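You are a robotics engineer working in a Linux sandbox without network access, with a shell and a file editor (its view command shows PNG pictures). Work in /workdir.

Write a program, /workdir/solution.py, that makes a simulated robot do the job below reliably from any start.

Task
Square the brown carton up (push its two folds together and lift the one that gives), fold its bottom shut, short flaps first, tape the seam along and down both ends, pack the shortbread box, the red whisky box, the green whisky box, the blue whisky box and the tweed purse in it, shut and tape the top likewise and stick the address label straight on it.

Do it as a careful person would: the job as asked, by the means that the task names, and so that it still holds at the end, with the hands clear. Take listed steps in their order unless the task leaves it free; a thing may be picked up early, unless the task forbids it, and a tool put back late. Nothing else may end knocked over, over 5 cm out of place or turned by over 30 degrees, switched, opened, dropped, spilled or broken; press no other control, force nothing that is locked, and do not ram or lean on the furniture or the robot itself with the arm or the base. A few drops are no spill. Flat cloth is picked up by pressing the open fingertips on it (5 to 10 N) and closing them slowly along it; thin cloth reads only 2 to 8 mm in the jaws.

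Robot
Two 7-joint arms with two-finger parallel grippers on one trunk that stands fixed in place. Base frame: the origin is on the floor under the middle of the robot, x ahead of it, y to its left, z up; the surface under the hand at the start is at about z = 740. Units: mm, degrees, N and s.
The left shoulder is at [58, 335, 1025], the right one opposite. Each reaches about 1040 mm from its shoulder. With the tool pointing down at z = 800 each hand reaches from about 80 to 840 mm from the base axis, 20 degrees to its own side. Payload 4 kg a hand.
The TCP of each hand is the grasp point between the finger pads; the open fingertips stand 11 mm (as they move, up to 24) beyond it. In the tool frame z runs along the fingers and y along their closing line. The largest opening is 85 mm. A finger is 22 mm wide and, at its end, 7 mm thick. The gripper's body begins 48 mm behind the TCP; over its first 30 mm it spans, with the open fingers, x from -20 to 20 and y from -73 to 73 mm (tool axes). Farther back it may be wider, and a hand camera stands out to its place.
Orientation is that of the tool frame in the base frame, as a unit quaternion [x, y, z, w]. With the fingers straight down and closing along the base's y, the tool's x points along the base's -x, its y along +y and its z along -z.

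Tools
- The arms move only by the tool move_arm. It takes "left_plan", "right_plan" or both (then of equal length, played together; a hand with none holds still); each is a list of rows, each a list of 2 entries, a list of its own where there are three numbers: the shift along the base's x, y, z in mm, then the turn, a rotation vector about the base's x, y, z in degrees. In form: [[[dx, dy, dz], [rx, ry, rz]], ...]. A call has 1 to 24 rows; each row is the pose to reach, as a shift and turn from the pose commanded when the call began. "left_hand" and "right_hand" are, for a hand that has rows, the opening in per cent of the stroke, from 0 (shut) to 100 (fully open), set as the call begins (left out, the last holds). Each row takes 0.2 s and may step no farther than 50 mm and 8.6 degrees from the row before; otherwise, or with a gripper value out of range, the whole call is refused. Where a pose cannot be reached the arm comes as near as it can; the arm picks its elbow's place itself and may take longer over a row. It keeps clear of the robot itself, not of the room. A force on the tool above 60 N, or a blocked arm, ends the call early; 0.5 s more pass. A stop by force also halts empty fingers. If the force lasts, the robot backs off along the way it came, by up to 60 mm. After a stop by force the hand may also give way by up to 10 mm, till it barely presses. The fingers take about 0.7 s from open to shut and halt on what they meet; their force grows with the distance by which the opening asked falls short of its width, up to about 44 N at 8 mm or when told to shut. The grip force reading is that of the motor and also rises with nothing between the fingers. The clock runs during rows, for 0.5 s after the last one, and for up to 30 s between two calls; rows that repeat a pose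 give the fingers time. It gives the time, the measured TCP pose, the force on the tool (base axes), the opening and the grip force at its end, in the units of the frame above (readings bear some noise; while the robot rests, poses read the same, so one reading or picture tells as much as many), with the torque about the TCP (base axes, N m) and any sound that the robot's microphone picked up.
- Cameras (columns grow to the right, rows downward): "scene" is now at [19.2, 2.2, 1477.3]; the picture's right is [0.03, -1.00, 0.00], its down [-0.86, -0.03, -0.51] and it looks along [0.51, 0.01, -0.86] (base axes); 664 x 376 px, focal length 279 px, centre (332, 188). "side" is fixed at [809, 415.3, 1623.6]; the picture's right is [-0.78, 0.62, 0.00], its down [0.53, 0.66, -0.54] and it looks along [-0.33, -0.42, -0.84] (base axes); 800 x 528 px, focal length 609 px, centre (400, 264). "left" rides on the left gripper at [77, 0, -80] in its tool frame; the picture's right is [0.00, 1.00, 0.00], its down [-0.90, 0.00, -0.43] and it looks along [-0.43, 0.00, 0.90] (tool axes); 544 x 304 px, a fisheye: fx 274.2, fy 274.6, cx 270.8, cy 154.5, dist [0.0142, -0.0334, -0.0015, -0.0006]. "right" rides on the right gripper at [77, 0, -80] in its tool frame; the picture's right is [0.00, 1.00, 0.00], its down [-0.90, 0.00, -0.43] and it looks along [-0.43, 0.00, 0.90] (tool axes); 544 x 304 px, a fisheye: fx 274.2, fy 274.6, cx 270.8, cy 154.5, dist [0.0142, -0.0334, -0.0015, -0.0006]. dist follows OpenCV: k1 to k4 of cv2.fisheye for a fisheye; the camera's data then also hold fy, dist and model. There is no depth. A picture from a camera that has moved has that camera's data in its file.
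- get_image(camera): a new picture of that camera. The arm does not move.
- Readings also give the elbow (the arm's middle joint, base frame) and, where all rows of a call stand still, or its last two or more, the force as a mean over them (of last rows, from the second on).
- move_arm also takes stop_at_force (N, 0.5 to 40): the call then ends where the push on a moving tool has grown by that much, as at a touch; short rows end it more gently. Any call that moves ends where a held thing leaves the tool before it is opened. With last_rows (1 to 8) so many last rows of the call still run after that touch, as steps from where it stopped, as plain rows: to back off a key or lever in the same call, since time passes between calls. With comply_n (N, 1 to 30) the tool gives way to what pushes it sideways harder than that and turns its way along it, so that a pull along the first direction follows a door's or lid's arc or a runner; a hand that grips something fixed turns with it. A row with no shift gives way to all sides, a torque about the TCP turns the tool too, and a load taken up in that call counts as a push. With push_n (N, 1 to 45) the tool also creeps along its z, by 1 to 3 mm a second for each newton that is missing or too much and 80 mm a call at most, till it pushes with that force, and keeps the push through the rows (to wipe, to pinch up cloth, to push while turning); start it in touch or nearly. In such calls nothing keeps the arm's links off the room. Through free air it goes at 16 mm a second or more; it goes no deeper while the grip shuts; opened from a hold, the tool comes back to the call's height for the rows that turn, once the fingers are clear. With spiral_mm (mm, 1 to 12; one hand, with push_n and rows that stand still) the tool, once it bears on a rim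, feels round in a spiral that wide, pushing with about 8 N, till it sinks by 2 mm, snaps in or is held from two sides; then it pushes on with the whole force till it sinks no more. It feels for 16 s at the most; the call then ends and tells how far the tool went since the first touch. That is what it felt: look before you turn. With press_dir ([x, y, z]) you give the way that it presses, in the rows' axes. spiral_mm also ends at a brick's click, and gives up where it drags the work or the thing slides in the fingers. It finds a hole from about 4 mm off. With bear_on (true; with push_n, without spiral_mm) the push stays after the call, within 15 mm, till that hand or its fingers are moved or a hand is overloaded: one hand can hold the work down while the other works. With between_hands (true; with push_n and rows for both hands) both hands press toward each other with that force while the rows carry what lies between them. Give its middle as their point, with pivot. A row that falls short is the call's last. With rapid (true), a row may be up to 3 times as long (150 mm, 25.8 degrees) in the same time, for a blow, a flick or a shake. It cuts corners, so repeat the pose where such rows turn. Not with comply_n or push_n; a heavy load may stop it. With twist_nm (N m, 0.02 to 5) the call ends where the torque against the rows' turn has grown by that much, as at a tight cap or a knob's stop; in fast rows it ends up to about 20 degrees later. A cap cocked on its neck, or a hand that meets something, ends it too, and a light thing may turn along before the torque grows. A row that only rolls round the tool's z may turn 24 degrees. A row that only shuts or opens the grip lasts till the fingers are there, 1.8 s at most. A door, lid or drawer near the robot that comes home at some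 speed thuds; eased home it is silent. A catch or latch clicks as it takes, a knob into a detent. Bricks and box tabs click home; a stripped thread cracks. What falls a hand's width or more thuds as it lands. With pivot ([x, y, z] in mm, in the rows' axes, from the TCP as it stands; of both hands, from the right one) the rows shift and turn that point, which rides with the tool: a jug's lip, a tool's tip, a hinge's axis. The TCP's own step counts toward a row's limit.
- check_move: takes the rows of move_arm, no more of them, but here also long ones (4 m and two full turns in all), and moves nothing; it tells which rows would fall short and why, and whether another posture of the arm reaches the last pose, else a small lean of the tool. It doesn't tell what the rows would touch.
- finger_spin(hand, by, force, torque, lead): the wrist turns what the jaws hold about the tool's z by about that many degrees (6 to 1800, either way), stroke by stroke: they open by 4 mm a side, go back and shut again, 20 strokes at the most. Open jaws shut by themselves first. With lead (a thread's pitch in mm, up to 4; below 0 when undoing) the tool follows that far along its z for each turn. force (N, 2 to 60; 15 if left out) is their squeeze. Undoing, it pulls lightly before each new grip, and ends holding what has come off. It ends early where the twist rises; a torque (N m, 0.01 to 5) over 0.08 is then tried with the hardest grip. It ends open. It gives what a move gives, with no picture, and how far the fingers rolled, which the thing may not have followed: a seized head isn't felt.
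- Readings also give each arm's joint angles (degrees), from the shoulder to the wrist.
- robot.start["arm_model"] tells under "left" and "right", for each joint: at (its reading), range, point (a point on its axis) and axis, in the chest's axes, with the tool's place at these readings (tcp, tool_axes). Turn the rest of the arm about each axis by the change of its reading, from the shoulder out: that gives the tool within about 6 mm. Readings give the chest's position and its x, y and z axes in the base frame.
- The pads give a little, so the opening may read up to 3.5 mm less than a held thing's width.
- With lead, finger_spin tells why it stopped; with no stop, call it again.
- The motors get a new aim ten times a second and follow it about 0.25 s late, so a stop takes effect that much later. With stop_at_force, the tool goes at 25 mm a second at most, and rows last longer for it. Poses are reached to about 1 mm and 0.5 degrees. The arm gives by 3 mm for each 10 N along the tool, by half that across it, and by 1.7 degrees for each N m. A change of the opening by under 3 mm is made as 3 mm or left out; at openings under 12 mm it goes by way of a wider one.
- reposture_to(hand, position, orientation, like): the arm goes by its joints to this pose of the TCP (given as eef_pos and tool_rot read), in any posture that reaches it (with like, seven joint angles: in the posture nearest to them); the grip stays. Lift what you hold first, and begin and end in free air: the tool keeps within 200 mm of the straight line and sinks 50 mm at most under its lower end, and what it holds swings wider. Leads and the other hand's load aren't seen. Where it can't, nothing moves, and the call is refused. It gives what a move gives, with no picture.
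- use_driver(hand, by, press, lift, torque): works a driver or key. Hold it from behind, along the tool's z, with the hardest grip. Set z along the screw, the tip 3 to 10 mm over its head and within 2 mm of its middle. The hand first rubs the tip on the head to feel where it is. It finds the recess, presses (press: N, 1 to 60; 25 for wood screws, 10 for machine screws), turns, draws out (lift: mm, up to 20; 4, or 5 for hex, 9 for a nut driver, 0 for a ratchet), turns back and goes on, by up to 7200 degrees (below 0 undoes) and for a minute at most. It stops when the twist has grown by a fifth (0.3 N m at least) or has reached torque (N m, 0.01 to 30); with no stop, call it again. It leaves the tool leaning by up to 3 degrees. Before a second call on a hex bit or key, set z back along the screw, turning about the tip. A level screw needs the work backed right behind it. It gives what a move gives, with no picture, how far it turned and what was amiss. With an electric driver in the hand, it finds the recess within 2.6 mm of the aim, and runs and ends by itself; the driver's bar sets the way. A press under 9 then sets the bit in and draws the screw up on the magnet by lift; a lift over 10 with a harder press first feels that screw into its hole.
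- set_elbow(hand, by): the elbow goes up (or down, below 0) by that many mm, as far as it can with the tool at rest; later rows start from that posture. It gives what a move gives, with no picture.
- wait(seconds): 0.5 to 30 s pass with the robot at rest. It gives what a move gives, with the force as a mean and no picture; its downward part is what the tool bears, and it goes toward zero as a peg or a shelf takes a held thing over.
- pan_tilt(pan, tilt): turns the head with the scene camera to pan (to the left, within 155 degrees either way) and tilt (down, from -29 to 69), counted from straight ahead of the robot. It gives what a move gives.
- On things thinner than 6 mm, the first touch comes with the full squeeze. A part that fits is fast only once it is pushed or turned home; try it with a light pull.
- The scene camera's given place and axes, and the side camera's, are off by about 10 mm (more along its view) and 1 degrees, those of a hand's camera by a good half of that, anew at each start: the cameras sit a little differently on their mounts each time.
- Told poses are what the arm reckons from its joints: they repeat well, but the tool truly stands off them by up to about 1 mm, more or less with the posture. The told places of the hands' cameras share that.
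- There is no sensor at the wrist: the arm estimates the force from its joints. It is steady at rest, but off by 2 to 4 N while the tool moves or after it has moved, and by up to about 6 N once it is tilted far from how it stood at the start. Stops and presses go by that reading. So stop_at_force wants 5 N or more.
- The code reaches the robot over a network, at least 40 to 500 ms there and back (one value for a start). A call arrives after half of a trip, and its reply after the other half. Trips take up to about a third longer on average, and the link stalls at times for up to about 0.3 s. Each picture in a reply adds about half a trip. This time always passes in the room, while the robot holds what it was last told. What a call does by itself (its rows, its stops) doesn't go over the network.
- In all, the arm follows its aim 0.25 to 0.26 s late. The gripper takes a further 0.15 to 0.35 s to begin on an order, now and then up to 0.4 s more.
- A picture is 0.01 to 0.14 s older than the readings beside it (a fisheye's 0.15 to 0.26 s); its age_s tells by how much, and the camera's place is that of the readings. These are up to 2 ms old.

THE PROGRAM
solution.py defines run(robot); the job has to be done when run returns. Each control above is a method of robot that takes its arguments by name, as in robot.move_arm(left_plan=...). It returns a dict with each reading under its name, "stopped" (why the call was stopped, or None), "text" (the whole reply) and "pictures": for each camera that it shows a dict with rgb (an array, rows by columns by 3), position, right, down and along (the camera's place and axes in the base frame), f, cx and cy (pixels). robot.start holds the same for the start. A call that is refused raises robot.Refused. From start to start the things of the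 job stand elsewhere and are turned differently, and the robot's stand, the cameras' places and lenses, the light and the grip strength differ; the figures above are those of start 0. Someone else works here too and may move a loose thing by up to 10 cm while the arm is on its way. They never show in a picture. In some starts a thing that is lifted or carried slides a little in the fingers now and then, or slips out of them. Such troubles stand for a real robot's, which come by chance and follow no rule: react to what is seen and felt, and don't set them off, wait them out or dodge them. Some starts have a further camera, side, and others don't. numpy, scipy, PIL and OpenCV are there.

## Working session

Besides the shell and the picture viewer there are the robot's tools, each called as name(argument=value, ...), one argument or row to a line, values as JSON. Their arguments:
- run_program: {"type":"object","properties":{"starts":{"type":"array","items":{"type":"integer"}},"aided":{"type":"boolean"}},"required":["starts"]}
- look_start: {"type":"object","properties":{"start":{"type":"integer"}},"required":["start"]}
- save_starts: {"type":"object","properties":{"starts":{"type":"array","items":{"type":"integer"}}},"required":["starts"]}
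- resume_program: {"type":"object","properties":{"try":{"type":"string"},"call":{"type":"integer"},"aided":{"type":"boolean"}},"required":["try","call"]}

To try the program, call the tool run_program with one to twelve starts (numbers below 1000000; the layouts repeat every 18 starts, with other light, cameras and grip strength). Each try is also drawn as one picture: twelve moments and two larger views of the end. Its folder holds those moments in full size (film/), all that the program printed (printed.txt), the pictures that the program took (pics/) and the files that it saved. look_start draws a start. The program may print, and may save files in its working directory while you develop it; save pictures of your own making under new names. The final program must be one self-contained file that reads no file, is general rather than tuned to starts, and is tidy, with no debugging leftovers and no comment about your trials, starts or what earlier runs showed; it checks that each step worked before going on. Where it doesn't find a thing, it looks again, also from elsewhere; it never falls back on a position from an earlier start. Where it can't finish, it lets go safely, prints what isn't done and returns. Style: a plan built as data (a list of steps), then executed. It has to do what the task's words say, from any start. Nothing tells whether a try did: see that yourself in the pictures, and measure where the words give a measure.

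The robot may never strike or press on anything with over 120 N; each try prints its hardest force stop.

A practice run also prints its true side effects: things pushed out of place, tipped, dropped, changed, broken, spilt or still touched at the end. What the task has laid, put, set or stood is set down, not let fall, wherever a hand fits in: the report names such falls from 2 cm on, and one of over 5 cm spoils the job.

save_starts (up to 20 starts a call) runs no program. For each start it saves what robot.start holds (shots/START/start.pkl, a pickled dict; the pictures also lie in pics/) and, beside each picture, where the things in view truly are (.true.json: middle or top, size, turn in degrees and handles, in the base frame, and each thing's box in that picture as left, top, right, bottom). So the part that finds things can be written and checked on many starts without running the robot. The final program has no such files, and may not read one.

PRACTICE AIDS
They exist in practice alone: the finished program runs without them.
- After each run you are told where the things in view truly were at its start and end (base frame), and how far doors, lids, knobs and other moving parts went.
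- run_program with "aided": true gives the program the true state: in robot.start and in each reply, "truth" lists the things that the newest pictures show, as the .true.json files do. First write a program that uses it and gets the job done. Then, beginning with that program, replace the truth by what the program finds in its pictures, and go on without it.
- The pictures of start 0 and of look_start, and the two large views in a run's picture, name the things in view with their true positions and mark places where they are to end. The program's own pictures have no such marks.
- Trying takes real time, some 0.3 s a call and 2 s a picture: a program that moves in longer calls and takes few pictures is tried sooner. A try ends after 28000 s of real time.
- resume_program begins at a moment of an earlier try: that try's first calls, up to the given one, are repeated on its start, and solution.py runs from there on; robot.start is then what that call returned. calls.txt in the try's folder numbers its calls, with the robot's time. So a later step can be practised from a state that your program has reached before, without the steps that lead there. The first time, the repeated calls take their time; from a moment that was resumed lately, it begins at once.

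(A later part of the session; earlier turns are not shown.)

run_program(
  starts=[125,129,130,133,134,135,137,138,139,140,141,154],
)

```text
start 125: the program ran to its end; ended at 1661 s after 847 calls; force stops 0; side effects: none; picture: runs/093_start125/film.png
truly, at the start (base frame, mm): brown carton middle [436.0, 136.0, 742.0], turned -86.0 degrees; shortbread box middle [523.0, 367.0, 758.0], turned 89.0 degrees; brown carton inside top [391.0, 132.0, 818.0], turned -86.0 degrees; whisky box middle [367.0, 321.0, 758.0], turned -84.0 degrees; whisky box middle [630.0, 197.0, 758.0], turned 173.0 degrees; whisky box middle [446.0, 347.0, 758.0], turned -87.0 degrees; tweed purse middle [680.0, 380.0, 752.0], turned -28.0 degrees; address label middle [712.0, -205.0, 815.0], turned -86.0 degrees; brown carton back bottom flap middle [358.0, -21.0, 751.0], turned to 0.0 degrees (shut 90.0, open 0.0); brown carton back wall middle [447.0, -14.0, 751.0], turned to 178.0 degrees (shut 90.0, open 0.0); brown carton front bottom flap middle [347.0, 129.0, 742.0], turned to 0.0 degrees (shut 90.0, open 0.0); blue connector middle [431.0, 485.0, 748.0], turned -176.0 degrees; brown carton back top flap middle [535.0, -7.0, 751.0], turned to 0.0 degrees (shut 90.0, open 0.0); brown carton left bottom flap middle [348.0, 164.0, 748.0], turned to 0.0 degrees (shut 90.0, open 0.0); red connector middle [381.0, 481.0, 748.0], turned -176.0 degrees; brown carton left wall middle [433.0, 171.0, 748.0], turned to 2.0 degrees (shut 90.0, open 0.0)
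truly, at the end (base frame, mm): brown carton middle [538.0, 328.0, 792.0], turned -46.0 degrees; shortbread box middle [429.0, 328.0, 765.0], turned 45.0 degrees; brown carton inside top [482.0, 275.0, 748.0], turned -46.0 degrees; whisky box middle [473.0, 282.0, 761.0], turned -136.0 degrees; whisky box middle [511.0, 244.0, 765.0], turned 44.0 degrees; whisky box middle [460.0, 296.0, 799.0], turned -135.0 degrees; tweed purse middle [509.0, 252.0, 795.0], turned -137.0 degrees; address label middle [461.0, 249.0, 845.0], turned 44.0 degrees; brown carton left top flap middle [434.0, 327.0, 839.0], turned to 89.8 degrees (shut 90.0, open 0.0); brown carton left wall middle [407.0, 353.0, 792.0], turned to 87.6 degrees (shut 90.0, open 0.0); brown carton back top flap middle [459.0, 244.0, 843.0], turned to 90.1 degrees (shut 90.0, open 0.0); brown carton front top flap middle [510.0, 301.0, 843.0], turned to 90.1 degrees (shut 90.0, open 0.0); oak stave middle [510.0, -377.0, 815.0], turned 4.0 degrees; oak stave middle [513.0, -414.0, 815.0], turned 4.0 degrees; oak stave middle [507.0, -340.0, 815.0], turned 4.0 degrees; oak stave middle [515.0, -451.0, 815.0], turned 4.0 degrees
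truly, parts that move: brown carton back bottom flap turns from 90 (shut) to 0 (open) degrees: 0 at the start, 0 to 90.4 on the way, 90 at the end; brown carton back wall turns from 90 (shut) to 0 (open) degrees: 178 at the start, 45.2 to 178 on the way, 92.4 at the end; brown carton front bottom flap turns from 90 (shut) to 0 (open) degrees: 0 at the start, 0 to 90.3 on the way, 90 at the end; brown carton back top flap turns from 90 (shut) to 0 (open) degrees: 0 at the start, -50.3 to 90.3 on the way, 90.1 at the end; brown carton left bottom flap turns from 90 (shut) to 0 (open) degrees: 0 at the start, 0 to 148.7 on the way, 89.7 at the end; brown carton left wall turns from 90 (shut) to 0 (open) degrees: 2 at the start, 2 to 96.6 on the way, 87.6 at the end; brown carton front top flap turns from 90 (shut) to 0 (open) degrees: 0 at the start, -63.5 to 90.3 on the way, 90.1 at the end; brown carton left top flap turns from 90 (shut) to 0 (open) degrees: 0 at the start, 0 to 96.3 on the way, 89.8 at the end
put the gun away: stopped in row 4 (right hand): the held thing left the tool; the commanded pose is now the measured one
put the gun away: the tape gun has moved
The parcel is packed, taped and labelled.

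start 129: the program ran to its end; ended at 1330 s after 717 calls; force stops 0; side effects: none; picture: runs/093_start129/film.png
truly, at the start (base frame, mm): brown carton middle [564.0, -60.0, 742.0], turned -97.0 degrees; shortbread box middle [694.0, 136.0, 758.0], turned -95.0 degrees; brown carton inside top [519.0, -54.0, 818.0], turned -97.0 degrees; whisky box middle [513.0, 110.0, 758.0], turned 0.0 degrees; whisky box middle [784.0, -35.0, 758.0], turned 32.0 degrees; whisky box middle [597.0, 207.0, 758.0], turned 163.0 degrees; tweed purse middle [798.0, 201.0, 752.0], turned -124.0 degrees; address label middle [769.0, -447.0, 815.0], turned -97.0 degrees; brown carton back wall middle [546.0, -208.0, 751.0], turned to 178.0 degrees (shut 90.0, open 0.0); brown carton back bottom flap middle [458.0, -198.0, 751.0], turned to 0.0 degrees (shut 90.0, open 0.0); brown carton right wall middle [542.0, -244.0, 744.0], turned to 2.0 degrees (shut 90.0, open 0.0); brown carton right bottom flap middle [457.0, -233.0, 744.0], turned to -0.0 degrees (shut 90.0, open 0.0); yellow connector middle [479.0, 302.0, 748.0], turned 173.0 degrees; white connector middle [527.0, 296.0, 748.0], turned 173.0 degrees; brown carton back top flap middle [634.0, -219.0, 751.0], turned to 0.0 degrees (shut 90.0, open 0.0); red connector middle [577.0, 290.0, 748.0], turned 173.0 degrees
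truly, at the end (base frame, mm): brown carton middle [608.0, 151.0, 792.0], turned -45.0 degrees; shortbread box middle [500.0, 151.0, 765.0], turned -136.0 degrees; brown carton inside top [553.0, 97.0, 748.0], turned -45.0 degrees; whisky box middle [544.0, 105.0, 761.0], turned 44.0 degrees; whisky box middle [581.0, 68.0, 765.0], turned 45.0 degrees; whisky box middle [532.0, 120.0, 799.0], turned 44.0 degrees; tweed purse middle [569.0, 75.0, 794.0], turned -135.0 degrees; address label middle [531.0, 71.0, 845.0], turned 44.0 degrees; oak stave middle [543.0, -540.0, 815.0], turned -7.0 degrees; yellow connector middle [479.0, 302.0, 748.0], turned 173.0 degrees; red tape gun middle [521.0, -396.0, 769.0], turned -6.0 degrees; small hoop middle [422.0, -561.0, 747.0], turned 83.0 degrees; oak stave middle [538.0, -577.0, 815.0], turned -7.0 degrees; brown carton left top flap middle [504.0, 148.0, 839.0], turned to 89.8 degrees (shut 90.0, open 0.0); brown carton left wall middle [476.0, 174.0, 792.0], turned to 87.5 degrees (shut 90.0, open 0.0); oak stave middle [534.0, -613.0, 815.0], turned -7.0 degrees
truly, parts that move: brown carton back wall turns from 90 (shut) to 0 (open) degrees: 178 at the start, 45 to 178 on the way, 92.5 at the end; brown carton back bottom flap turns from 90 (shut) to 0 (open) degrees: 0 at the start, 0 to 90.3 on the way, 90 at the end; brown carton right wall turns from 90 (shut) to 0 (open) degrees: 2 at the start, 2 to 135 on the way, 87.5 at the end; brown carton right bottom flap turns from 90 (shut) to 0 (open) degrees: -0 at the start, -0 to 147.8 on the way, 89.7 at the end; brown carton back top flap turns from 90 (shut) to 0 (open) degrees: 0 at the start, -59 to 90.3 on the way, 90.2 at the end; brown carton front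 bottom flap turns from 90 (shut) to 0 (open) degrees: 0 at the start, -2.4 to 90.3 on the way, 90 at the end; brown carton left wall turns from 90 (shut) to 0 (open) degrees: 2 at the start, 2 to 96.3 on the way, 87.5 at the end; brown carton left bottom flap turns from 90 (shut) to 0 (open) degrees: 0 at the start, 0 to 148.4 on the way, 89.7 at the end
The parcel is packed, taped and labelled.

start 130: the program ran to its end; ended at 1364 s after 770 calls; force stops 0; side effects: none; picture: runs/093_start130/film.png
truly, at the start (base frame, mm): brown carton middle [480.0, 131.0, 742.0], turned 4.0 degrees; shortbread box middle [680.0, 500.0, 758.0], turned -70.0 degrees; brown carton inside top [483.0, 87.0, 818.0], turned 4.0 degrees; whisky box middle [317.0, 423.0, 758.0], turned -78.0 degrees; whisky box middle [405.0, 397.0, 758.0], turned -74.0 degrees; whisky box middle [504.0, 387.0, 758.0], turned -80.0 degrees; tweed purse middle [592.0, 363.0, 752.0], turned -105.0 degrees; address label middle [765.0, -155.0, 815.0], turned -64.0 degrees; brown carton left bottom flap middle [450.0, 44.0, 748.0], turned to 0.0 degrees (shut 90.0, open 0.0); brown carton left wall middle [445.0, 129.0, 748.0], turned to 2.0 degrees (shut 90.0, open 0.0); brown carton front bottom flap middle [485.0, 43.0, 742.0], turned to 0.0 degrees (shut 90.0, open 0.0); red connector middle [404.0, 544.0, 748.0], turned -176.0 degrees; blue connector middle [454.0, 547.0, 748.0], turned -176.0 degrees; white connector middle [354.0, 540.0, 748.0], turned -176.0 degrees; yellow connector middle [307.0, 537.0, 748.0], turned -176.0 degrees; red tape gun middle [525.0, -112.0, 769.0], turned 3.0 degrees
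truly, at the end (base frame, mm): brown carton middle [538.0, 385.0, 792.0], turned -46.0 degrees; shortbread box middle [428.0, 386.0, 765.0], turned -135.0 degrees; brown carton inside top [482.0, 332.0, 748.0], turned -46.0 degrees; whisky box middle [473.0, 341.0, 761.0], turned -136.0 degrees; whisky box middle [511.0, 301.0, 765.0], turned -136.0 degrees; whisky box middle [460.0, 354.0, 799.0], turned -135.0 degrees; tweed purse middle [503.0, 306.0, 795.0], turned -136.0 degrees; address label middle [461.0, 305.0, 845.0], turned 43.0 degrees; brown carton left top flap middle [434.0, 384.0, 839.0], turned to 89.8 degrees (shut 90.0, open 0.0); brown carton back top flap middle [459.0, 300.0, 843.0], turned to 90.1 degrees (shut 90.0, open 0.0); brown carton left wall middle [407.0, 410.0, 792.0], turned to 87.5 degrees (shut 90.0, open 0.0); brown carton front top flap middle [510.0, 359.0, 843.0], turned to 90.1 degrees (shut 90.0, open 0.0); brown carton back wall middle [432.0, 274.0, 792.0], turned to 92.5 degrees (shut 90.0, open 0.0); oak stave middle [533.0, -389.0, 815.0], turned 4.0 degrees; oak stave middle [530.0, -352.0, 815.0], turned 4.0 degrees; oak stave middle [535.0, -426.0, 815.0], turned 4.0 degrees
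truly, parts that move: brown carton left bottom flap turns from 90 (shut) to 0 (open) degrees: 0 at the start, 0 to 146.4 on the way, 89.7 at the end; brown carton left wall turns from 90 (shut) to 0 (open) degrees: 2 at the start, 2 to 97 on the way, 87.5 at the end; brown carton front bottom flap turns from 90 (shut) to 0 (open) degrees: 0 at the start, 0 to 90.3 on the way, 90 at the end; brown carton left top flap turns from 90 (shut) to 0 (open) degrees: 0 at the start, 0 to 90 on the way, 89.8 at the end; brown carton back top flap turns from 90 (shut) to 0 (open) degrees: 0 at the start, -54 to 90.3 on the way, 90.1 at the end; brown carton back wall turns from 90 (shut) to 0 (open) degrees: 178 at the start, 45 to 178 on the way, 92.5 at the end; brown carton right bottom flap turns from 90 (shut) to 0 (open) degrees: -0 at the start, -0.2 to 145.9 on the way, 89.7 at the end; brown carton back bottom flap turns from 90 (shut) to 0 (open) degrees: 0 at the start, 0 to 90.3 on the way, 90 at the end
The parcel is packed, taped and labelled.

start 133: the program ran to its end; ended at 1362 s after 735 calls; force stops 0; side effects: none; picture: runs/093_start133/film.png
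truly, at the start (base frame, mm): brown carton middle [506.0, -77.0, 742.0], turned -122.0 degrees; shortbread box middle [630.0, 142.0, 758.0], turned -91.0 degrees; brown carton inside top [468.0, -54.0, 818.0], turned -122.0 degrees; whisky box middle [406.0, 213.0, 758.0], turned -94.0 degrees; whisky box middle [519.0, 160.0, 758.0], turned -128.0 degrees; whisky box middle [711.0, 135.0, 758.0], turned 67.0 degrees; tweed purse middle [738.0, -56.0, 752.0], turned -144.0 degrees; address label middle [778.0, -406.0, 815.0], turned -106.0 degrees; brown carton back top flap middle [503.0, -252.0, 751.0], turned to 0.0 degrees (shut 90.0, open 0.0); red connector middle [504.0, 308.0, 748.0], turned 175.0 degrees; white connector middle [454.0, 313.0, 748.0], turned 175.0 degrees; red tape gun middle [488.0, -399.0, 769.0], turned -5.0 degrees; blue connector middle [554.0, 303.0, 748.0], turned 175.0 degrees; brown carton back wall middle [427.0, -205.0, 751.0], turned to 178.0 degrees (shut 90.0, open 0.0); yellow connector middle [407.0, 317.0, 748.0], turned 175.0 degrees; brown carton front top flap middle [582.0, -124.0, 742.0], turned to 0.0 degrees (shut 90.0, open 0.0)
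truly, at the end (base frame, mm): brown carton middle [570.0, 162.0, 792.0], turned -45.0 degrees; shortbread box middle [460.0, 161.0, 765.0], turned -134.0 degrees; brown carton inside top [515.0, 108.0, 748.0], turned -45.0 degrees; whisky box middle [507.0, 117.0, 761.0], turned -135.0 degrees; whisky box middle [545.0, 79.0, 765.0], turned -135.0 degrees; whisky box middle [492.0, 130.0, 799.0], turned 46.0 degrees; tweed purse middle [538.0, 83.0, 795.0], turned -135.0 degrees; address label middle [493.0, 83.0, 845.0], turned 45.0 degrees; oak stave middle [492.0, -523.0, 815.0], turned -5.0 degrees; oak stave middle [489.0, -560.0, 815.0], turned -5.0 degrees; yellow connector middle [407.0, 317.0, 748.0], turned 175.0 degrees; red tape gun middle [486.0, -397.0, 769.0], turned -4.0 degrees; white connector middle [454.0, 313.0, 748.0], turned 175.0 degrees; oak stave middle [486.0, -597.0, 815.0], turned -5.0 degrees; brown carton left top flap middle [467.0, 159.0, 839.0], turned to 89.8 degrees (shut 90.0, open 0.0); small hoop middle [373.0, -548.0, 747.0], turned 85.0 degrees
truly, parts that move: brown carton back top flap turns from 90 (shut) to 0 (open) degrees: 0 at the start, -59.8 to 90.3 on the way, 90.1 at the end; brown carton back wall turns from 90 (shut) to 0 (open) degrees: 178 at the start, 45.9 to 178 on the way, 92.5 at the end; brown carton front top flap turns from 90 (shut) to 0 (open) degrees: 0 at the start, -54.9 to 90.3 on the way, 90.1 at the end; brown carton left top flap turns from 90 (shut) to 0 (open) degrees: 0 at the start, 0 to 96.9 on the way, 89.8 at the end; brown carton back bottom flap turns from 90 (shut) to 0 (open) degrees: 0 at the start, 0 to 90.3 on the way, 90 at the end; brown carton right bottom flap turns from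 90 (shut) to 0 (open) degrees: -0 at the start, -0 to 149.3 on the way, 89.9 at the end; brown carton right wall turns from 90 (shut) to 0 (open) degrees: 2 at the start, 2 to 134.1 on the way, 87.5 at the end; brown carton front bottom flap turns from 90 (shut) to 0 (open) degrees: 0 at the start, 0 to 90.3 on the way, 90 at the end
The parcel is packed, taped and labelled.

start 134: the program ran to its end; ended at 1338 s after 743 calls; force stops 0; side effects: none; picture: runs/093_start134/film.png
truly, at the start (base frame, mm): brown carton middle [507.0, 77.0, 742.0], turned -111.0 degrees; shortbread box middle [706.0, -25.0, 758.0], turned -172.0 degrees; brown carton inside top [465.0, 93.0, 818.0], turned -111.0 degrees; whisky box middle [372.0, 222.0, 758.0], turned 84.0 degrees; whisky box middle [474.0, 318.0, 758.0], turned -120.0 degrees; whisky box middle [642.0, 304.0, 758.0], turned -123.0 degrees; tweed purse middle [772.0, 371.0, 752.0], turned 23.0 degrees; address label middle [796.0, -270.0, 815.0], turned -91.0 degrees; brown carton back bottom flap middle [370.0, -31.0, 751.0], turned to 0.0 degrees (shut 90.0, open 0.0); red connector middle [529.0, 457.0, 748.0], turned 174.0 degrees; blue connector middle [578.0, 452.0, 748.0], turned 174.0 degrees; brown carton right bottom flap middle [362.0, -65.0, 744.0], turned to -0.0 degrees (shut 90.0, open 0.0); white connector middle [479.0, 462.0, 748.0], turned 174.0 degrees; brown carton back wall middle [453.0, -63.0, 751.0], turned to 178.0 degrees (shut 90.0, open 0.0); brown carton right wall middle [441.0, -96.0, 744.0], turned to 2.0 degrees (shut 90.0, open 0.0); yellow connector middle [431.0, 467.0, 748.0], turned 174.0 degrees
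truly, at the end (base frame, mm): shortbread box middle [465.0, 306.0, 765.0], turned -135.0 degrees; whisky box middle [510.0, 259.0, 761.0], turned 45.0 degrees; whisky box middle [548.0, 219.0, 765.0], turned -136.0 degrees; whisky box middle [494.0, 271.0, 799.0], turned -135.0 degrees; tweed purse middle [541.0, 226.0, 795.0], turned 47.0 degrees; address label middle [495.0, 224.0, 845.0], turned 45.0 degrees; brown carton left top flap middle [469.0, 301.0, 839.0], turned to 89.8 degrees (shut 90.0, open 0.0); brown carton left wall middle [441.0, 327.0, 792.0], turned to 87.5 degrees (shut 90.0, open 0.0); oak stave middle [502.0, -411.0, 815.0], turned -6.0 degrees; oak stave middle [498.0, -448.0, 815.0], turned -6.0 degrees; oak stave middle [506.0, -374.0, 815.0], turned -6.0 degrees; oak stave middle [495.0, -484.0, 815.0], turned -6.0 degrees; oak stave middle [491.0, -521.0, 815.0], turned -6.0 degrees; small hoop middle [386.0, -397.0, 747.0], turned 84.0 degrees; brown carton back top flap middle [495.0, 218.0, 843.0], turned to 90.1 degrees (shut 90.0, open 0.0); brown carton front top flap middle [545.0, 277.0, 843.0], turned to 90.1 degrees (shut 90.0, open 0.0)
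truly, parts that move: brown carton back bottom flap turns from 90 (shut) to 0 (open) degrees: 0 at the start, 0 to 90.3 on the way, 90 at the end; brown carton right bottom flap turns from 90 (shut) to 0 (open) degrees: -0 at the start, -0 to 149.3 on the way, 89.7 at the end; brown carton back wall turns from 90 (shut) to 0 (open) degrees: 178 at the start, 46.3 to 178 on the way, 92.5 at the end; brown carton right wall turns from 90 (shut) to 0 (open) degrees: 2 at the start, 2 to 133.7 on the way, 87.5 at the end; brown carton back top flap turns from 90 (shut) to 0 (open) degrees: 0 at the start, -54.5 to 90.3 on the way, 90.1 at the end; brown carton front bottom flap turns from 90 (shut) to 0 (open) degrees: 0 at the start, 0 to 90.3 on the way, 90 at the end; brown carton right top flap turns from 90 (shut) to 0 (open) degrees: -0 at the start, -0 to 90.8 on the way, 89.8 at the end; brown carton left bottom flap turns from 90 (shut) to 0 (open) degrees: 0 at the start, 0 to 148.8 on the way, 89.7 at the end
The parcel is packed, taped and labelled.

start 135: the program ran to its end; ended at 1318 s after 733 calls; force stops 0; side effects: none; picture: runs/093_start135/film.png
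truly, at the start (base frame, mm): brown carton middle [559.0, 115.0, 742.0], turned -94.0 degrees; shortbread box middle [816.0, 100.0, 758.0], turned -112.0 degrees; brown carton inside top [515.0, 118.0, 818.0], turned -94.0 degrees; whisky box middle [459.0, 332.0, 758.0], turned -94.0 degrees; whisky box middle [529.0, 328.0, 758.0], turned -92.0 degrees; whisky box middle [668.0, 284.0, 758.0], turned 28.0 degrees; tweed purse middle [803.0, 240.0, 752.0], turned 94.0 degrees; address label middle [786.0, -260.0, 815.0], turned -94.0 degrees; brown carton back bottom flap middle [461.0, -29.0, 751.0], turned to 0.0 degrees (shut 90.0, open 0.0); brown carton right bottom flap middle [463.0, -64.0, 744.0], turned to -0.0 degrees (shut 90.0, open 0.0); yellow connector middle [455.0, 472.0, 748.0], turned 176.0 degrees; white connector middle [503.0, 469.0, 748.0], turned 176.0 degrees; brown carton back wall middle [550.0, -34.0, 751.0], turned to 178.0 degrees (shut 90.0, open 0.0); brown carton right wall middle [547.0, -70.0, 744.0], turned to 2.0 degrees (shut 90.0, open 0.0); red connector middle [553.0, 465.0, 748.0], turned 176.0 degrees; blue connector middle [603.0, 462.0, 748.0], turned 176.0 degrees
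truly, at the end (base frame, mm): shortbread box middle [487.0, 310.0, 765.0], turned -137.0 degrees; whisky box middle [531.0, 264.0, 761.0], turned -136.0 degrees; whisky box middle [518.0, 280.0, 799.0], turned 43.0 degrees; tweed purse middle [556.0, 235.0, 794.0], turned 44.0 degrees; address label middle [517.0, 230.0, 845.0], turned 44.0 degrees; brown carton left top flap middle [491.0, 307.0, 839.0], turned to 89.8 degrees (shut 90.0, open 0.0); brown carton left wall middle [464.0, 333.0, 792.0], turned to 87.5 degrees (shut 90.0, open 0.0); brown carton back top flap middle [516.0, 224.0, 843.0], turned to 90.1 degrees (shut 90.0, open 0.0); small hoop middle [446.0, -394.0, 747.0], turned 86.0 degrees; oak stave middle [562.0, -403.0, 815.0], turned -4.0 degrees; oak stave middle [560.0, -439.0, 815.0], turned -4.0 degrees; brown carton front top flap middle [567.0, 282.0, 843.0], turned to 90.1 degrees (shut 90.0, open 0.0); oak stave middle [565.0, -366.0, 815.0], turned -4.0 degrees; oak stave middle [558.0, -476.0, 815.0], turned -4.0 degrees; yellow connector middle [455.0, 472.0, 748.0], turned 176.0 degrees; oak stave middle [555.0, -513.0, 815.0], turned -4.0 degrees
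truly, parts that move: brown carton back bottom flap turns from 90 (shut) to 0 (open) degrees: 0 at the start, 0 to 90.3 on the way, 90 at the end; brown carton right bottom flap turns from 90 (shut) to 0 (open) degrees: -0 at the start, -0 to 149.9 on the way, 89.7 at the end; brown carton back wall turns from 90 (shut) to 0 (open) degrees: 178 at the start, 45 to 178 on the way, 92.5 at the end; brown carton right wall turns from 90 (shut) to 0 (open) degrees: 2 at the start, 2 to 135 on the way, 87.5 at the end; brown carton back top flap turns from 90 (shut) to 0 (open) degrees: 0 at the start, -55.2 to 90.3 on the way, 90.1 at the end; brown carton front bottom flap turns from 90 (shut) to 0 (open) degrees: 0 at the start, 0 to 90.3 on the way, 90 at the end; brown carton left bottom flap turns from 90 (shut) to 0 (open) degrees: 0 at the start, 0 to 149.6 on the way, 89.7 at the end; brown carton left wall turns from 90 (shut) to 0 (open) degrees: 2 at the start, 2 to 97.2 on the way, 87.5 at the end
The parcel is packed, taped and labelled.

start 137: the program ran to its end; ended at 1628 s after 754 calls; force stops 0; side effects: none; picture: runs/093_start137/film.png
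truly, at the start (base frame, mm): brown carton middle [479.0, 141.0, 742.0], turned -90.0 degrees; shortbread box middle [685.0, 18.0, 758.0], turned -166.0 degrees; brown carton inside top [435.0, 141.0, 818.0], turned -90.0 degrees; whisky box middle [340.0, 303.0, 758.0], turned -85.0 degrees; whisky box middle [424.0, 339.0, 758.0], turned -84.0 degrees; whisky box middle [491.0, 332.0, 758.0], turned -94.0 degrees; tweed purse middle [683.0, 195.0, 752.0], turned -112.0 degrees; address label middle [739.0, -281.0, 815.0], turned -70.0 degrees; blue connector middle [487.0, 476.0, 748.0], turned -178.0 degrees; red connector middle [437.0, 474.0, 748.0], turned -178.0 degrees; white connector middle [387.0, 473.0, 748.0], turned -178.0 degrees; brown carton back bottom flap middle [390.0, -9.0, 751.0], turned to 0.0 degrees (shut 90.0, open 0.0); brown carton back wall middle [479.0, -9.0, 751.0], turned to 178.0 degrees (shut 90.0, open 0.0); yellow connector middle [339.0, 472.0, 748.0], turned -178.0 degrees; red tape gun middle [497.0, -211.0, 769.0], turned -10.0 degrees; brown carton back top flap middle [568.0, -9.0, 751.0], turned to 0.0 degrees (shut 90.0, open 0.0)
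truly, at the end (base frame, mm): brown carton middle [547.0, 313.0, 792.0], turned -46.0 degrees; shortbread box middle [438.0, 314.0, 765.0], turned 45.0 degrees; brown carton inside top [492.0, 260.0, 748.0], turned -46.0 degrees; whisky box middle [483.0, 268.0, 761.0], turned -135.0 degrees; whisky box middle [519.0, 231.0, 765.0], turned -135.0 degrees; whisky box middle [469.0, 281.0, 799.0], turned -134.0 degrees; tweed purse middle [509.0, 238.0, 794.0], turned -135.0 degrees; address label middle [471.0, 233.0, 845.0], turned 44.0 degrees; brown carton left top flap middle [444.0, 311.0, 839.0], turned to 89.8 degrees (shut 90.0, open 0.0); brown carton left wall middle [416.0, 337.0, 792.0], turned to 87.7 degrees (shut 90.0, open 0.0); brown carton back top flap middle [469.0, 228.0, 843.0], turned to 90.1 degrees (shut 90.0, open 0.0); brown carton front top flap middle [520.0, 287.0, 843.0], turned to 90.1 degrees (shut 90.0, open 0.0); oak stave middle [526.0, -389.0, 815.0], turned 2.0 degrees; oak stave middle [527.0, -426.0, 815.0], turned 2.0 degrees; oak stave middle [525.0, -352.0, 815.0], turned 2.0 degrees; oak stave middle [528.0, -463.0, 815.0], turned 2.0 degrees
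truly, parts that move: brown carton back bottom flap turns from 90 (shut) to 0 (open) degrees: 0 at the start, -0.9 to 90.3 on the way, 90 at the end; brown carton back wall turns from 90 (shut) to 0 (open) degrees: 178 at the start, 45 to 178 on the way, 92.3 at the end; brown carton back top flap turns from 90 (shut) to 0 (open) degrees: 0 at the start, -54.1 to 90.3 on the way, 90.1 at the end; brown carton front bottom flap turns from 90 (shut) to 0 (open) degrees: 0 at the start, 0 to 90.3 on the way, 90 at the end; brown carton front top flap turns from 90 (shut) to 0 (open) degrees: 0 at the start, -61.4 to 90.3 on the way, 90.1 at the end; brown carton left top flap turns from 90 (shut) to 0 (open) degrees: 0 at the start, 0 to 95.4 on the way, 89.8 at the end; brown carton left wall turns from 90 (shut) to 0 (open) degrees: 2 at the start, 2 to 97.6 on the way, 87.7 at the end; brown carton right wall turns from 90 (shut) to 0 (open) degrees: 2 at the start, 2 to 135 on the way, 87.7 at the end
The parcel is packed, taped and labelled.

start 138: the program ran to its end; ended at 1308 s after 755 calls; force stops 0; side effects: none; picture: runs/093_start138/film.png
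truly, at the start (base frame, mm): brown carton middle [452.0, -11.0, 742.0], turned -83.0 degrees; shortbread box middle [515.0, 255.0, 758.0], turned -69.0 degrees; brown carton inside top [408.0, -17.0, 818.0], turned -83.0 degrees; whisky box middle [348.0, 138.0, 758.0], turned 10.0 degrees; whisky box middle [335.0, 237.0, 758.0], turned -129.0 degrees; whisky box middle [660.0, 213.0, 758.0], turned 98.0 degrees; tweed purse middle [670.0, 10.0, 752.0], turned 10.0 degrees; address label middle [736.0, -338.0, 815.0], turned -116.0 degrees; blue connector middle [421.0, 344.0, 748.0], turned -175.0 degrees; brown carton left top flap middle [532.0, 34.0, 748.0], turned to 0.0 degrees (shut 90.0, open 0.0); red connector middle [371.0, 340.0, 748.0], turned -175.0 degrees; brown carton left wall middle [448.0, 23.0, 748.0], turned to 2.0 degrees (shut 90.0, open 0.0); brown carton back wall middle [471.0, -160.0, 751.0], turned to 178.0 degrees (shut 90.0, open 0.0); brown carton back bottom flap middle [382.0, -171.0, 751.0], turned to 0.0 degrees (shut 90.0, open 0.0); brown carton right bottom flap middle [391.0, -205.0, 744.0], turned to -0.0 degrees (shut 90.0, open 0.0); brown carton right wall middle [475.0, -195.0, 744.0], turned to 2.0 degrees (shut 90.0, open 0.0)
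truly, at the end (base frame, mm): brown carton middle [532.0, 210.0, 792.0], turned -46.0 degrees; shortbread box middle [420.0, 211.0, 765.0], turned -136.0 degrees; brown carton inside top [477.0, 156.0, 748.0], turned -46.0 degrees; whisky box middle [466.0, 166.0, 761.0], turned -135.0 degrees; whisky box middle [503.0, 129.0, 765.0], turned -135.0 degrees; whisky box middle [453.0, 181.0, 799.0], turned 44.0 degrees; tweed purse middle [493.0, 137.0, 794.0], turned -134.0 degrees; address label middle [454.0, 132.0, 845.0], turned 43.0 degrees; brown carton left top flap middle [427.0, 208.0, 839.0], turned to 89.8 degrees (shut 90.0, open 0.0); oak stave middle [503.0, -481.0, 815.0], turned 5.0 degrees; white connector middle [321.0, 336.0, 748.0], turned -175.0 degrees; brown carton left wall middle [399.0, 235.0, 792.0], turned to 88.9 degrees (shut 90.0, open 0.0); red connector middle [371.0, 340.0, 748.0], turned -175.0 degrees; oak stave middle [506.0, -517.0, 815.0], turned 5.0 degrees; yellow connector middle [273.0, 332.0, 748.0], turned -175.0 degrees; blue connector middle [421.0, 344.0, 748.0], turned -175.0 degrees
truly, parts that move: brown carton left top flap turns from 90 (shut) to 0 (open) degrees: 0 at the start, 0 to 97 on the way, 89.8 at the end; brown carton left wall turns from 90 (shut) to 0 (open) degrees: 2 at the start, 2 to 97 on the way, 88.9 at the end; brown carton back wall turns from 90 (shut) to 0 (open) degrees: 178 at the start, 45 to 178 on the way, 91.1 at the end; brown carton back bottom flap turns from 90 (shut) to 0 (open) degrees: 0 at the start, 0 to 90.4 on the way, 90 at the end; brown carton right bottom flap turns from 90 (shut) to 0 (open) degrees: -0 at the start, -0 to 149.5 on the way, 89.7 at the end; brown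 carton right wall turns from 90 (shut) to 0 (open) degrees: 2 at the start, 2 to 135 on the way, 88.9 at the end; brown carton front bottom flap turns from 90 (shut) to 0 (open) degrees: 0 at the start, 0 to 90.4 on the way, 89.9 at the end; brown carton left bottom flap turns from 90 (shut) to 0 (open) degrees: 0 at the start, 0 to 149.3 on the way, 89.7 at the end
The parcel is packed, taped and labelled.

start 139: the program ran to its end; ended at 1494 s after 758 calls; force stops 0; side effects: none; picture: runs/093_start139/film.png
truly, at the start (base frame, mm): brown carton middle [441.0, 85.0, 742.0], turned -87.0 degrees; shortbread box middle [562.0, 400.0, 758.0], turned -172.0 degrees; brown carton inside top [397.0, 83.0, 818.0], turned -87.0 degrees; whisky box middle [318.0, 290.0, 758.0], turned -88.0 degrees; whisky box middle [388.0, 293.0, 758.0], turned -86.0 degrees; whisky box middle [622.0, 166.0, 758.0], turned -57.0 degrees; tweed purse middle [494.0, 293.0, 752.0], turned -140.0 degrees; address label middle [708.0, -263.0, 815.0], turned -87.0 degrees; blue connector middle [447.0, 435.0, 748.0], turned -177.0 degrees; red connector middle [397.0, 432.0, 748.0], turned -177.0 degrees; brown carton back bottom flap middle [360.0, -69.0, 751.0], turned to 0.0 degrees (shut 90.0, open 0.0); brown carton back wall middle [448.0, -65.0, 751.0], turned to 178.0 degrees (shut 90.0, open 0.0); white connector middle [347.0, 430.0, 748.0], turned -177.0 degrees; brown carton front bottom flap middle [353.0, 81.0, 742.0], turned to 0.0 degrees (shut 90.0, open 0.0); brown carton left bottom flap middle [355.0, 116.0, 748.0], turned to 0.0 degrees (shut 90.0, open 0.0); brown carton left wall middle [440.0, 120.0, 748.0], turned to 2.0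 degrees (shut 90.0, open 0.0)
truly, at the end (base frame, mm): brown carton middle [543.0, 278.0, 792.0], turned -46.0 degrees; shortbread box middle [435.0, 279.0, 765.0], turned 43.0 degrees; brown carton inside top [488.0, 224.0, 748.0], turned -46.0 degrees; whisky box middle [480.0, 233.0, 761.0], turned -136.0 degrees; whisky box middle [519.0, 194.0, 765.0], turned -136.0 degrees; whisky box middle [466.0, 248.0, 799.0], turned -137.0 degrees; tweed purse middle [509.0, 199.0, 795.0], turned -134.0 degrees; address label middle [463.0, 199.0, 845.0], turned 45.0 degrees; brown carton left top flap middle [440.0, 276.0, 839.0], turned to 89.8 degrees (shut 90.0, open 0.0); brown carton left wall middle [412.0, 302.0, 792.0], turned to 87.5 degrees (shut 90.0, open 0.0); oak stave middle [500.0, -392.0, 815.0], turned 3.0 degrees; oak stave middle [501.0, -429.0, 815.0], turned 3.0 degrees; oak stave middle [503.0, -466.0, 815.0], turned 3.0 degrees; white connector middle [347.0, 430.0, 748.0], turned -177.0 degrees; yellow connector middle [299.0, 428.0, 748.0], turned -177.0 degrees; oak stave middle [505.0, -503.0, 815.0], turned 3.0 degrees
truly, parts that move: brown carton back bottom flap turns from 90 (shut) to 0 (open) degrees: 0 at the start, 0 to 90.3 on the way, 90 at the end; brown carton back wall turns from 90 (shut) to 0 (open) degrees: 178 at the start, 45 to 178 on the way, 92.5 at the end; brown carton front bottom flap turns from 90 (shut) to 0 (open) degrees: 0 at the start, -3.5 to 90.4 on the way, 90 at the end; brown carton left bottom flap turns from 90 (shut) to 0 (open) degrees: 0 at the start, 0 to 148.5 on the way, 89.7 at the end; brown carton left wall turns from 90 (shut) to 0 (open) degrees: 2 at the start, 2 to 99.3 on the way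, 87.5 at the end; brown carton back top flap turns from 90 (shut) to 0 (open) degrees: 0 at the start, -53.7 to 90.3 on the way, 90.1 at the end; brown carton front top flap turns from 90 (shut) to 0 (open) degrees: 0 at the start, -60.6 to 90.3 on the way, 90.1 at the end; brown carton left top flap turns from 90 (shut) to 0 (open) degrees: 0 at the start, 0 to 96.5 on the way, 89.8 at the end
The parcel is packed, taped and labelled.

start 140: the program ran to its end; ended at 1503 s after 803 calls; force stops 0; side effects: none; picture: runs/093_start140/film.png
truly, at the start (base frame, mm): brown carton middle [482.0, 162.0, 742.0], turned -51.0 degrees; shortbread box middle [742.0, 459.0, 758.0], turned -78.0 degrees; brown carton inside top [447.0, 134.0, 818.0], turned -51.0 degrees; whisky box middle [373.0, 352.0, 758.0], turned 95.0 degrees; whisky box middle [511.0, 377.0, 758.0], turned -44.0 degrees; whisky box middle [647.0, 376.0, 758.0], turned -37.0 degrees; tweed purse middle [750.0, 201.0, 752.0], turned 32.0 degrees; address label middle [842.0, -158.0, 815.0], turned -102.0 degrees; brown carton back bottom flap middle [508.0, -10.0, 751.0], turned to 0.0 degrees (shut 90.0, open 0.0); brown carton front bottom flap middle [413.0, 105.0, 742.0], turned to 0.0 degrees (shut 90.0, open 0.0); brown carton left bottom flap middle [394.0, 135.0, 748.0], turned to 0.0 degrees (shut 90.0, open 0.0); blue connector middle [489.0, 526.0, 748.0], turned -174.0 degrees; red connector middle [439.0, 520.0, 748.0], turned -174.0 degrees; white connector middle [390.0, 514.0, 748.0], turned -174.0 degrees; brown carton back wall middle [577.0, 46.0, 751.0], turned to 178.0 degrees (shut 90.0, open 0.0); yellow connector middle [342.0, 509.0,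 748.0], turned -174.0 degrees
truly, at the end (base frame, mm): brown carton middle [529.0, 365.0, 792.0], turned -46.0 degrees; shortbread box middle [421.0, 367.0, 765.0], turned -136.0 degrees; brown carton inside top [474.0, 311.0, 748.0], turned -46.0 degrees; whisky box middle [466.0, 321.0, 761.0], turned 45.0 degrees; whisky box middle [502.0, 283.0, 765.0], turned -136.0 degrees; whisky box middle [452.0, 335.0, 799.0], turned -136.0 degrees; tweed purse middle [489.0, 289.0, 794.0], turned 45.0 degrees; address label middle [452.0, 285.0, 845.0], turned 44.0 degrees; brown carton left top flap middle [426.0, 363.0, 839.0], turned to 89.8 degrees (shut 90.0, open 0.0); brown carton back top flap middle [451.0, 280.0, 843.0], turned to 90.1 degrees (shut 90.0, open 0.0); brown carton left wall middle [398.0, 389.0, 792.0], turned to 87.5 degrees (shut 90.0, open 0.0); brown carton front top flap middle [502.0, 338.0, 843.0], turned to 90.1 degrees (shut 90.0, open 0.0); brown carton back wall middle [424.0, 253.0, 792.0], turned to 92.5 degrees (shut 90.0, open 0.0); brown carton right top flap middle [527.0, 256.0, 839.0], turned to 89.8 degrees (shut 90.0, open 0.0); brown carton left bottom flap middle [426.0, 363.0, 745.0], turned to 89.7 degrees (shut 90.0, open 0.0); yellow connector middle [342.0, 509.0, 748.0], turned -174.0 degrees
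truly, parts that move: brown carton back bottom flap turns from 90 (shut) to 0 (open) degrees: 0 at the start, 0 to 90.3 on the way, 90 at the end; brown carton front bottom flap turns from 90 (shut) to 0 (open) degrees: 0 at the start, 0 to 90.3 on the way, 90 at the end; brown carton left bottom flap turns from 90 (shut) to 0 (open) degrees: 0 at the start, 0 to 149 on the way, 89.7 at the end; brown carton back wall turns from 90 (shut) to 0 (open) degrees: 178 at the start, 45 to 178 on the way, 92.5 at the end; brown carton left wall turns from 90 (shut) to 0 (open) degrees: 2 at the start, 2 to 98.1 on the way, 87.5 at the end; brown carton back top flap turns from 90 (shut) to 0 (open) degrees: 0 at the start, -55.6 to 90.3 on the way, 90.1 at the end; brown carton right bottom flap turns from 90 (shut) to 0 (open) degrees: -0 at the start, -0 to 146.3 on the way, 89.7 at the end; brown carton front top flap turns from 90 (shut) to 0 (open) degrees: 0 at the start, -56.4 to 90.3 on the way, 90.1 at the end
tape the top: the gun has slid in the fingers
tape the top: stopped in row 5 (right hand): the held thing left the tool; the commanded pose is now the measured one
The parcel is packed, taped and labelled.

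start 141: the program ran to its end; ended at 1433 s after 732 calls; force stops 0; side effects: none; picture: runs/093_start141/film.png
truly, at the start (base frame, mm): brown carton middle [419.0, 43.0, 742.0], turned -93.0 degrees; shortbread box middle [775.0, 290.0, 758.0], turned -63.0 degrees; brown carton inside top [375.0, 45.0, 818.0], turned -93.0 degrees; whisky box middle [402.0, 238.0, 758.0], turned -102.0 degrees; whisky box middle [466.0, 235.0, 758.0], turned -93.0 degrees; whisky box middle [562.0, 213.0, 758.0], turned -93.0 degrees; tweed purse middle [711.0, 54.0, 752.0], turned 100.0 degrees; address label middle [754.0, -369.0, 815.0], turned -119.0 degrees; brown carton back top flap middle [501.0, -111.0, 751.0], turned to 0.0 degrees (shut 90.0, open 0.0); brown carton back wall middle [412.0, -107.0, 751.0], turned to 178.0 degrees (shut 90.0, open 0.0); brown carton front top flap middle [508.0, 39.0, 742.0], turned to 0.0 degrees (shut 90.0, open 0.0); white connector middle [450.0, 380.0, 748.0], turned 174.0 degrees; red connector middle [500.0, 375.0, 748.0], turned 174.0 degrees; brown carton left top flap middle [506.0, 74.0, 748.0], turned to 0.0 degrees (shut 90.0, open 0.0); yellow connector middle [402.0, 386.0, 748.0], turned 174.0 degrees; blue connector middle [550.0, 369.0, 748.0], turned 174.0 degrees
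truly, at the end (base frame, mm): brown carton middle [574.0, 234.0, 792.0], turned -46.0 degrees; shortbread box middle [467.0, 236.0, 765.0], turned -137.0 degrees; brown carton inside top [519.0, 180.0, 748.0], turned -46.0 degrees; whisky box middle [509.0, 188.0, 761.0], turned -136.0 degrees; whisky box middle [545.0, 151.0, 765.0], turned -136.0 degrees; whisky box middle [496.0, 202.0, 799.0], turned -137.0 degrees; tweed purse middle [538.0, 160.0, 794.0], turned 43.0 degrees; address label middle [496.0, 154.0, 845.0], turned 43.0 degrees; oak stave middle [472.0, -456.0, 815.0], turned -6.0 degrees; oak stave middle [467.0, -493.0, 815.0], turned -6.0 degrees; oak stave middle [463.0, -529.0, 815.0], turned -6.0 degrees; brown carton left top flap middle [471.0, 232.0, 839.0], turned to 89.8 degrees (shut 90.0, open 0.0); brown carton left wall middle [443.0, 259.0, 792.0], turned to 87.6 degrees (shut 90.0, open 0.0); oak stave middle [459.0, -566.0, 815.0], turned -6.0 degrees; yellow connector middle [402.0, 386.0, 748.0], turned 174.0 degrees; oak stave middle [535.0, -463.0, 815.0], turned -6.0 degrees
truly, parts that move: brown carton back top flap turns from 90 (shut) to 0 (open) degrees: 0 at the start, -61.7 to 90.3 on the way, 90.1 at the end; brown carton back wall turns from 90 (shut) to 0 (open) degrees: 178 at the start, 46.5 to 178 on the way, 92.4 at the end; brown carton front top flap turns from 90 (shut) to 0 (open) degrees: 0 at the start, -50.4 to 90.3 on the way, 90.1 at the end; brown carton left top flap turns from 90 (shut) to 0 (open) degrees: 0 at the start, 0 to 95.2 on the way, 89.8 at the end; brown carton back bottom flap turns from 90 (shut) to 0 (open) degrees: 0 at the start, -0.1 to 90.3 on the way, 90 at the end; brown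 carton left wall turns from 90 (shut) to 0 (open) degrees: 2 at the start, 2 to 97.4 on the way, 87.6 at the end; brown carton front bottom flap turns from 90 (shut) to 0 (open) degrees: 0 at the start, -1.9 to 90.3 on the way, 90 at the end; brown carton right bottom flap turns from 90 (shut) to 0 (open) degrees: -0 at the start, -0 to 149.4 on the way, 89.8 at the end
The parcel is packed, taped and labelled.

start 154: the program ran to its end; ended at 1686 s after 830 calls; force stops 0; side effects: none; picture: runs/093_start154/film.png
truly, at the start (base frame, mm): brown carton middle [389.0, 147.0, 742.0], turned -91.0 degrees; shortbread box middle [490.0, 382.0, 758.0], turned 77.0 degrees; brown carton inside top [344.0, 148.0, 818.0], turned -91.0 degrees; whisky box middle [327.0, 381.0, 758.0], turned -165.0 degrees; whisky box middle [626.0, 224.0, 758.0], turned 68.0 degrees; whisky box middle [419.0, 356.0, 758.0], turned -93.0 degrees; tweed purse middle [648.0, 407.0, 752.0], turned 45.0 degrees; address label middle [631.0, -218.0, 815.0], turned -91.0 degrees; blue connector middle [417.0, 496.0, 748.0], turned 179.0 degrees; red connector middle [367.0, 497.0, 748.0], turned 179.0 degrees; white connector middle [317.0, 498.0, 748.0], turned 179.0 degrees; brown carton back wall middle [385.0, -3.0, 751.0], turned to 178.0 degrees (shut 90.0, open 0.0); brown carton right wall middle [385.0, -38.0, 744.0], turned to 2.0 degrees (shut 90.0, open 0.0); brown carton back bottom flap middle [297.0, -1.0, 751.0], turned to 0.0 degrees (shut 90.0, open 0.0); brown carton back top flap middle [474.0, -5.0, 751.0], turned to 0.0 degrees (shut 90.0, open 0.0); brown carton right bottom flap middle [300.0, -36.0, 744.0], turned to -0.0 degrees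 (shut 90.0, open 0.0)
truly, at the end (base frame, mm): shortbread box middle [398.0, 338.0, 765.0], turned 45.0 degrees; whisky box middle [443.0, 293.0, 761.0], turned 44.0 degrees; whisky box middle [478.0, 254.0, 765.0], turned 44.0 degrees; whisky box middle [428.0, 305.0, 799.0], turned -135.0 degrees; tweed purse middle [471.0, 264.0, 794.0], turned 43.0 degrees; address label middle [430.0, 257.0, 845.0], turned 44.0 degrees; brown carton left top flap middle [404.0, 335.0, 839.0], turned to 89.8 degrees (shut 90.0, open 0.0); oak stave middle [413.0, -407.0, 815.0], turned -1.0 degrees; oak stave middle [414.0, -370.0, 815.0], turned -1.0 degrees; oak stave middle [412.0, -444.0, 815.0], turned -1.0 degrees; oak stave middle [415.0, -333.0, 815.0], turned -1.0 degrees; oak stave middle [412.0, -481.0, 815.0], turned -1.0 degrees; brown carton left wall middle [376.0, 362.0, 792.0], turned to 87.6 degrees (shut 90.0, open 0.0); brown carton front top flap middle [480.0, 311.0, 843.0], turned to 90.1 degrees (shut 90.0, open 0.0); brown carton back top flap middle [429.0, 253.0, 843.0], turned to 90.1 degrees (shut 90.0, open 0.0); marked tap stave middle [411.0, -518.0, 815.0], turned -1.0 degrees
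truly, parts that move: brown carton back wall turns from 90 (shut) to 0 (open) degrees: 178 at the start, 45.9 to 178 on the way, 92.4 at the end; brown carton right wall turns from 90 (shut) to 0 (open) degrees: 2 at the start, 2 to 134.1 on the way, 87.6 at the end; brown carton back bottom flap turns from 90 (shut) to 0 (open) degrees: 0 at the start, -0.1 to 90.3 on the way, 90 at the end; brown carton back top flap turns from 90 (shut) to 0 (open) degrees: 0 at the start, -53 to 90.3 on the way, 90.1 at the end; brown carton right bottom flap turns from 90 (shut) to 0 (open) degrees: -0 at the start, -0 to 149.4 on the way, 89.7 at the end; brown carton right top flap turns from 90 (shut) to 0 (open) degrees: -0 at the start, -0 to 90.5 on the way, 89.8 at the end; brown carton front top flap turns from 90 (shut) to 0 (open) degrees: 0 at the start, -60.4 to 90.3 on the way, 90.1 at the end; brown carton left top flap turns from 90 (shut) to 0 (open) degrees: 0 at the start, 0 to 92.5 on the way, 89.8 at the end
put the gun away: stopped (right hand): the held thing left the tool; the commanded pose is now the measured one
put the gun away: the tape gun has moved
The parcel is packed, taped and labelled.
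```

```bash
cd /workdir && cat endmont.py && python endmont.py 093 v/e1.png 125 129 130 133 134 135 && python endmont.py 093 v/e2.png 137 138 139 140 141 154 && ls runs/093_start140 runs/093_start140/film
```

```text
import sys,glob
from PIL import Image, ImageDraw
run=sys.argv[1]; out=sys.argv[2]; ss=sys.argv[3:]
ims=[]
for s in ss:
    f=sorted(glob.glob(f'runs/{run}_start{s}/film/11_*.png'))[0]
    im=Image.open(f).convert('RGB'); w,h=im.size
    im=im.crop((int(.25*w),int(.12*h),int(.8*w),int(.72*h)))
    im=im.resize((480,int(480*im.size[1]/im.size[0])))
    ImageDraw.Draw(im).text((4,4),s,fill=(255,0,0))
    ims.append(im)
c=4; r=(len(ims)+c-1)//c; W,H=ims[0].size
M=Image.new('RGB',(c*W,r*H))
for i,im in enumerate(ims): M.paste(im,((i%c)*W,(i//c)*H))
M.save(out)
runs/093_start140:
calls.txt
film
film.png
pics
printed.txt
solution.py

runs/093_start140/film:
00_0s.png
01_645s.png
02_795s.png
03_876s.png
04_1013s.png
05_1080s.png
06_1197s.png
07_1239s.png
08_1353s.png
09_1429s.png
10_1489s.png
11_1503s.png
```

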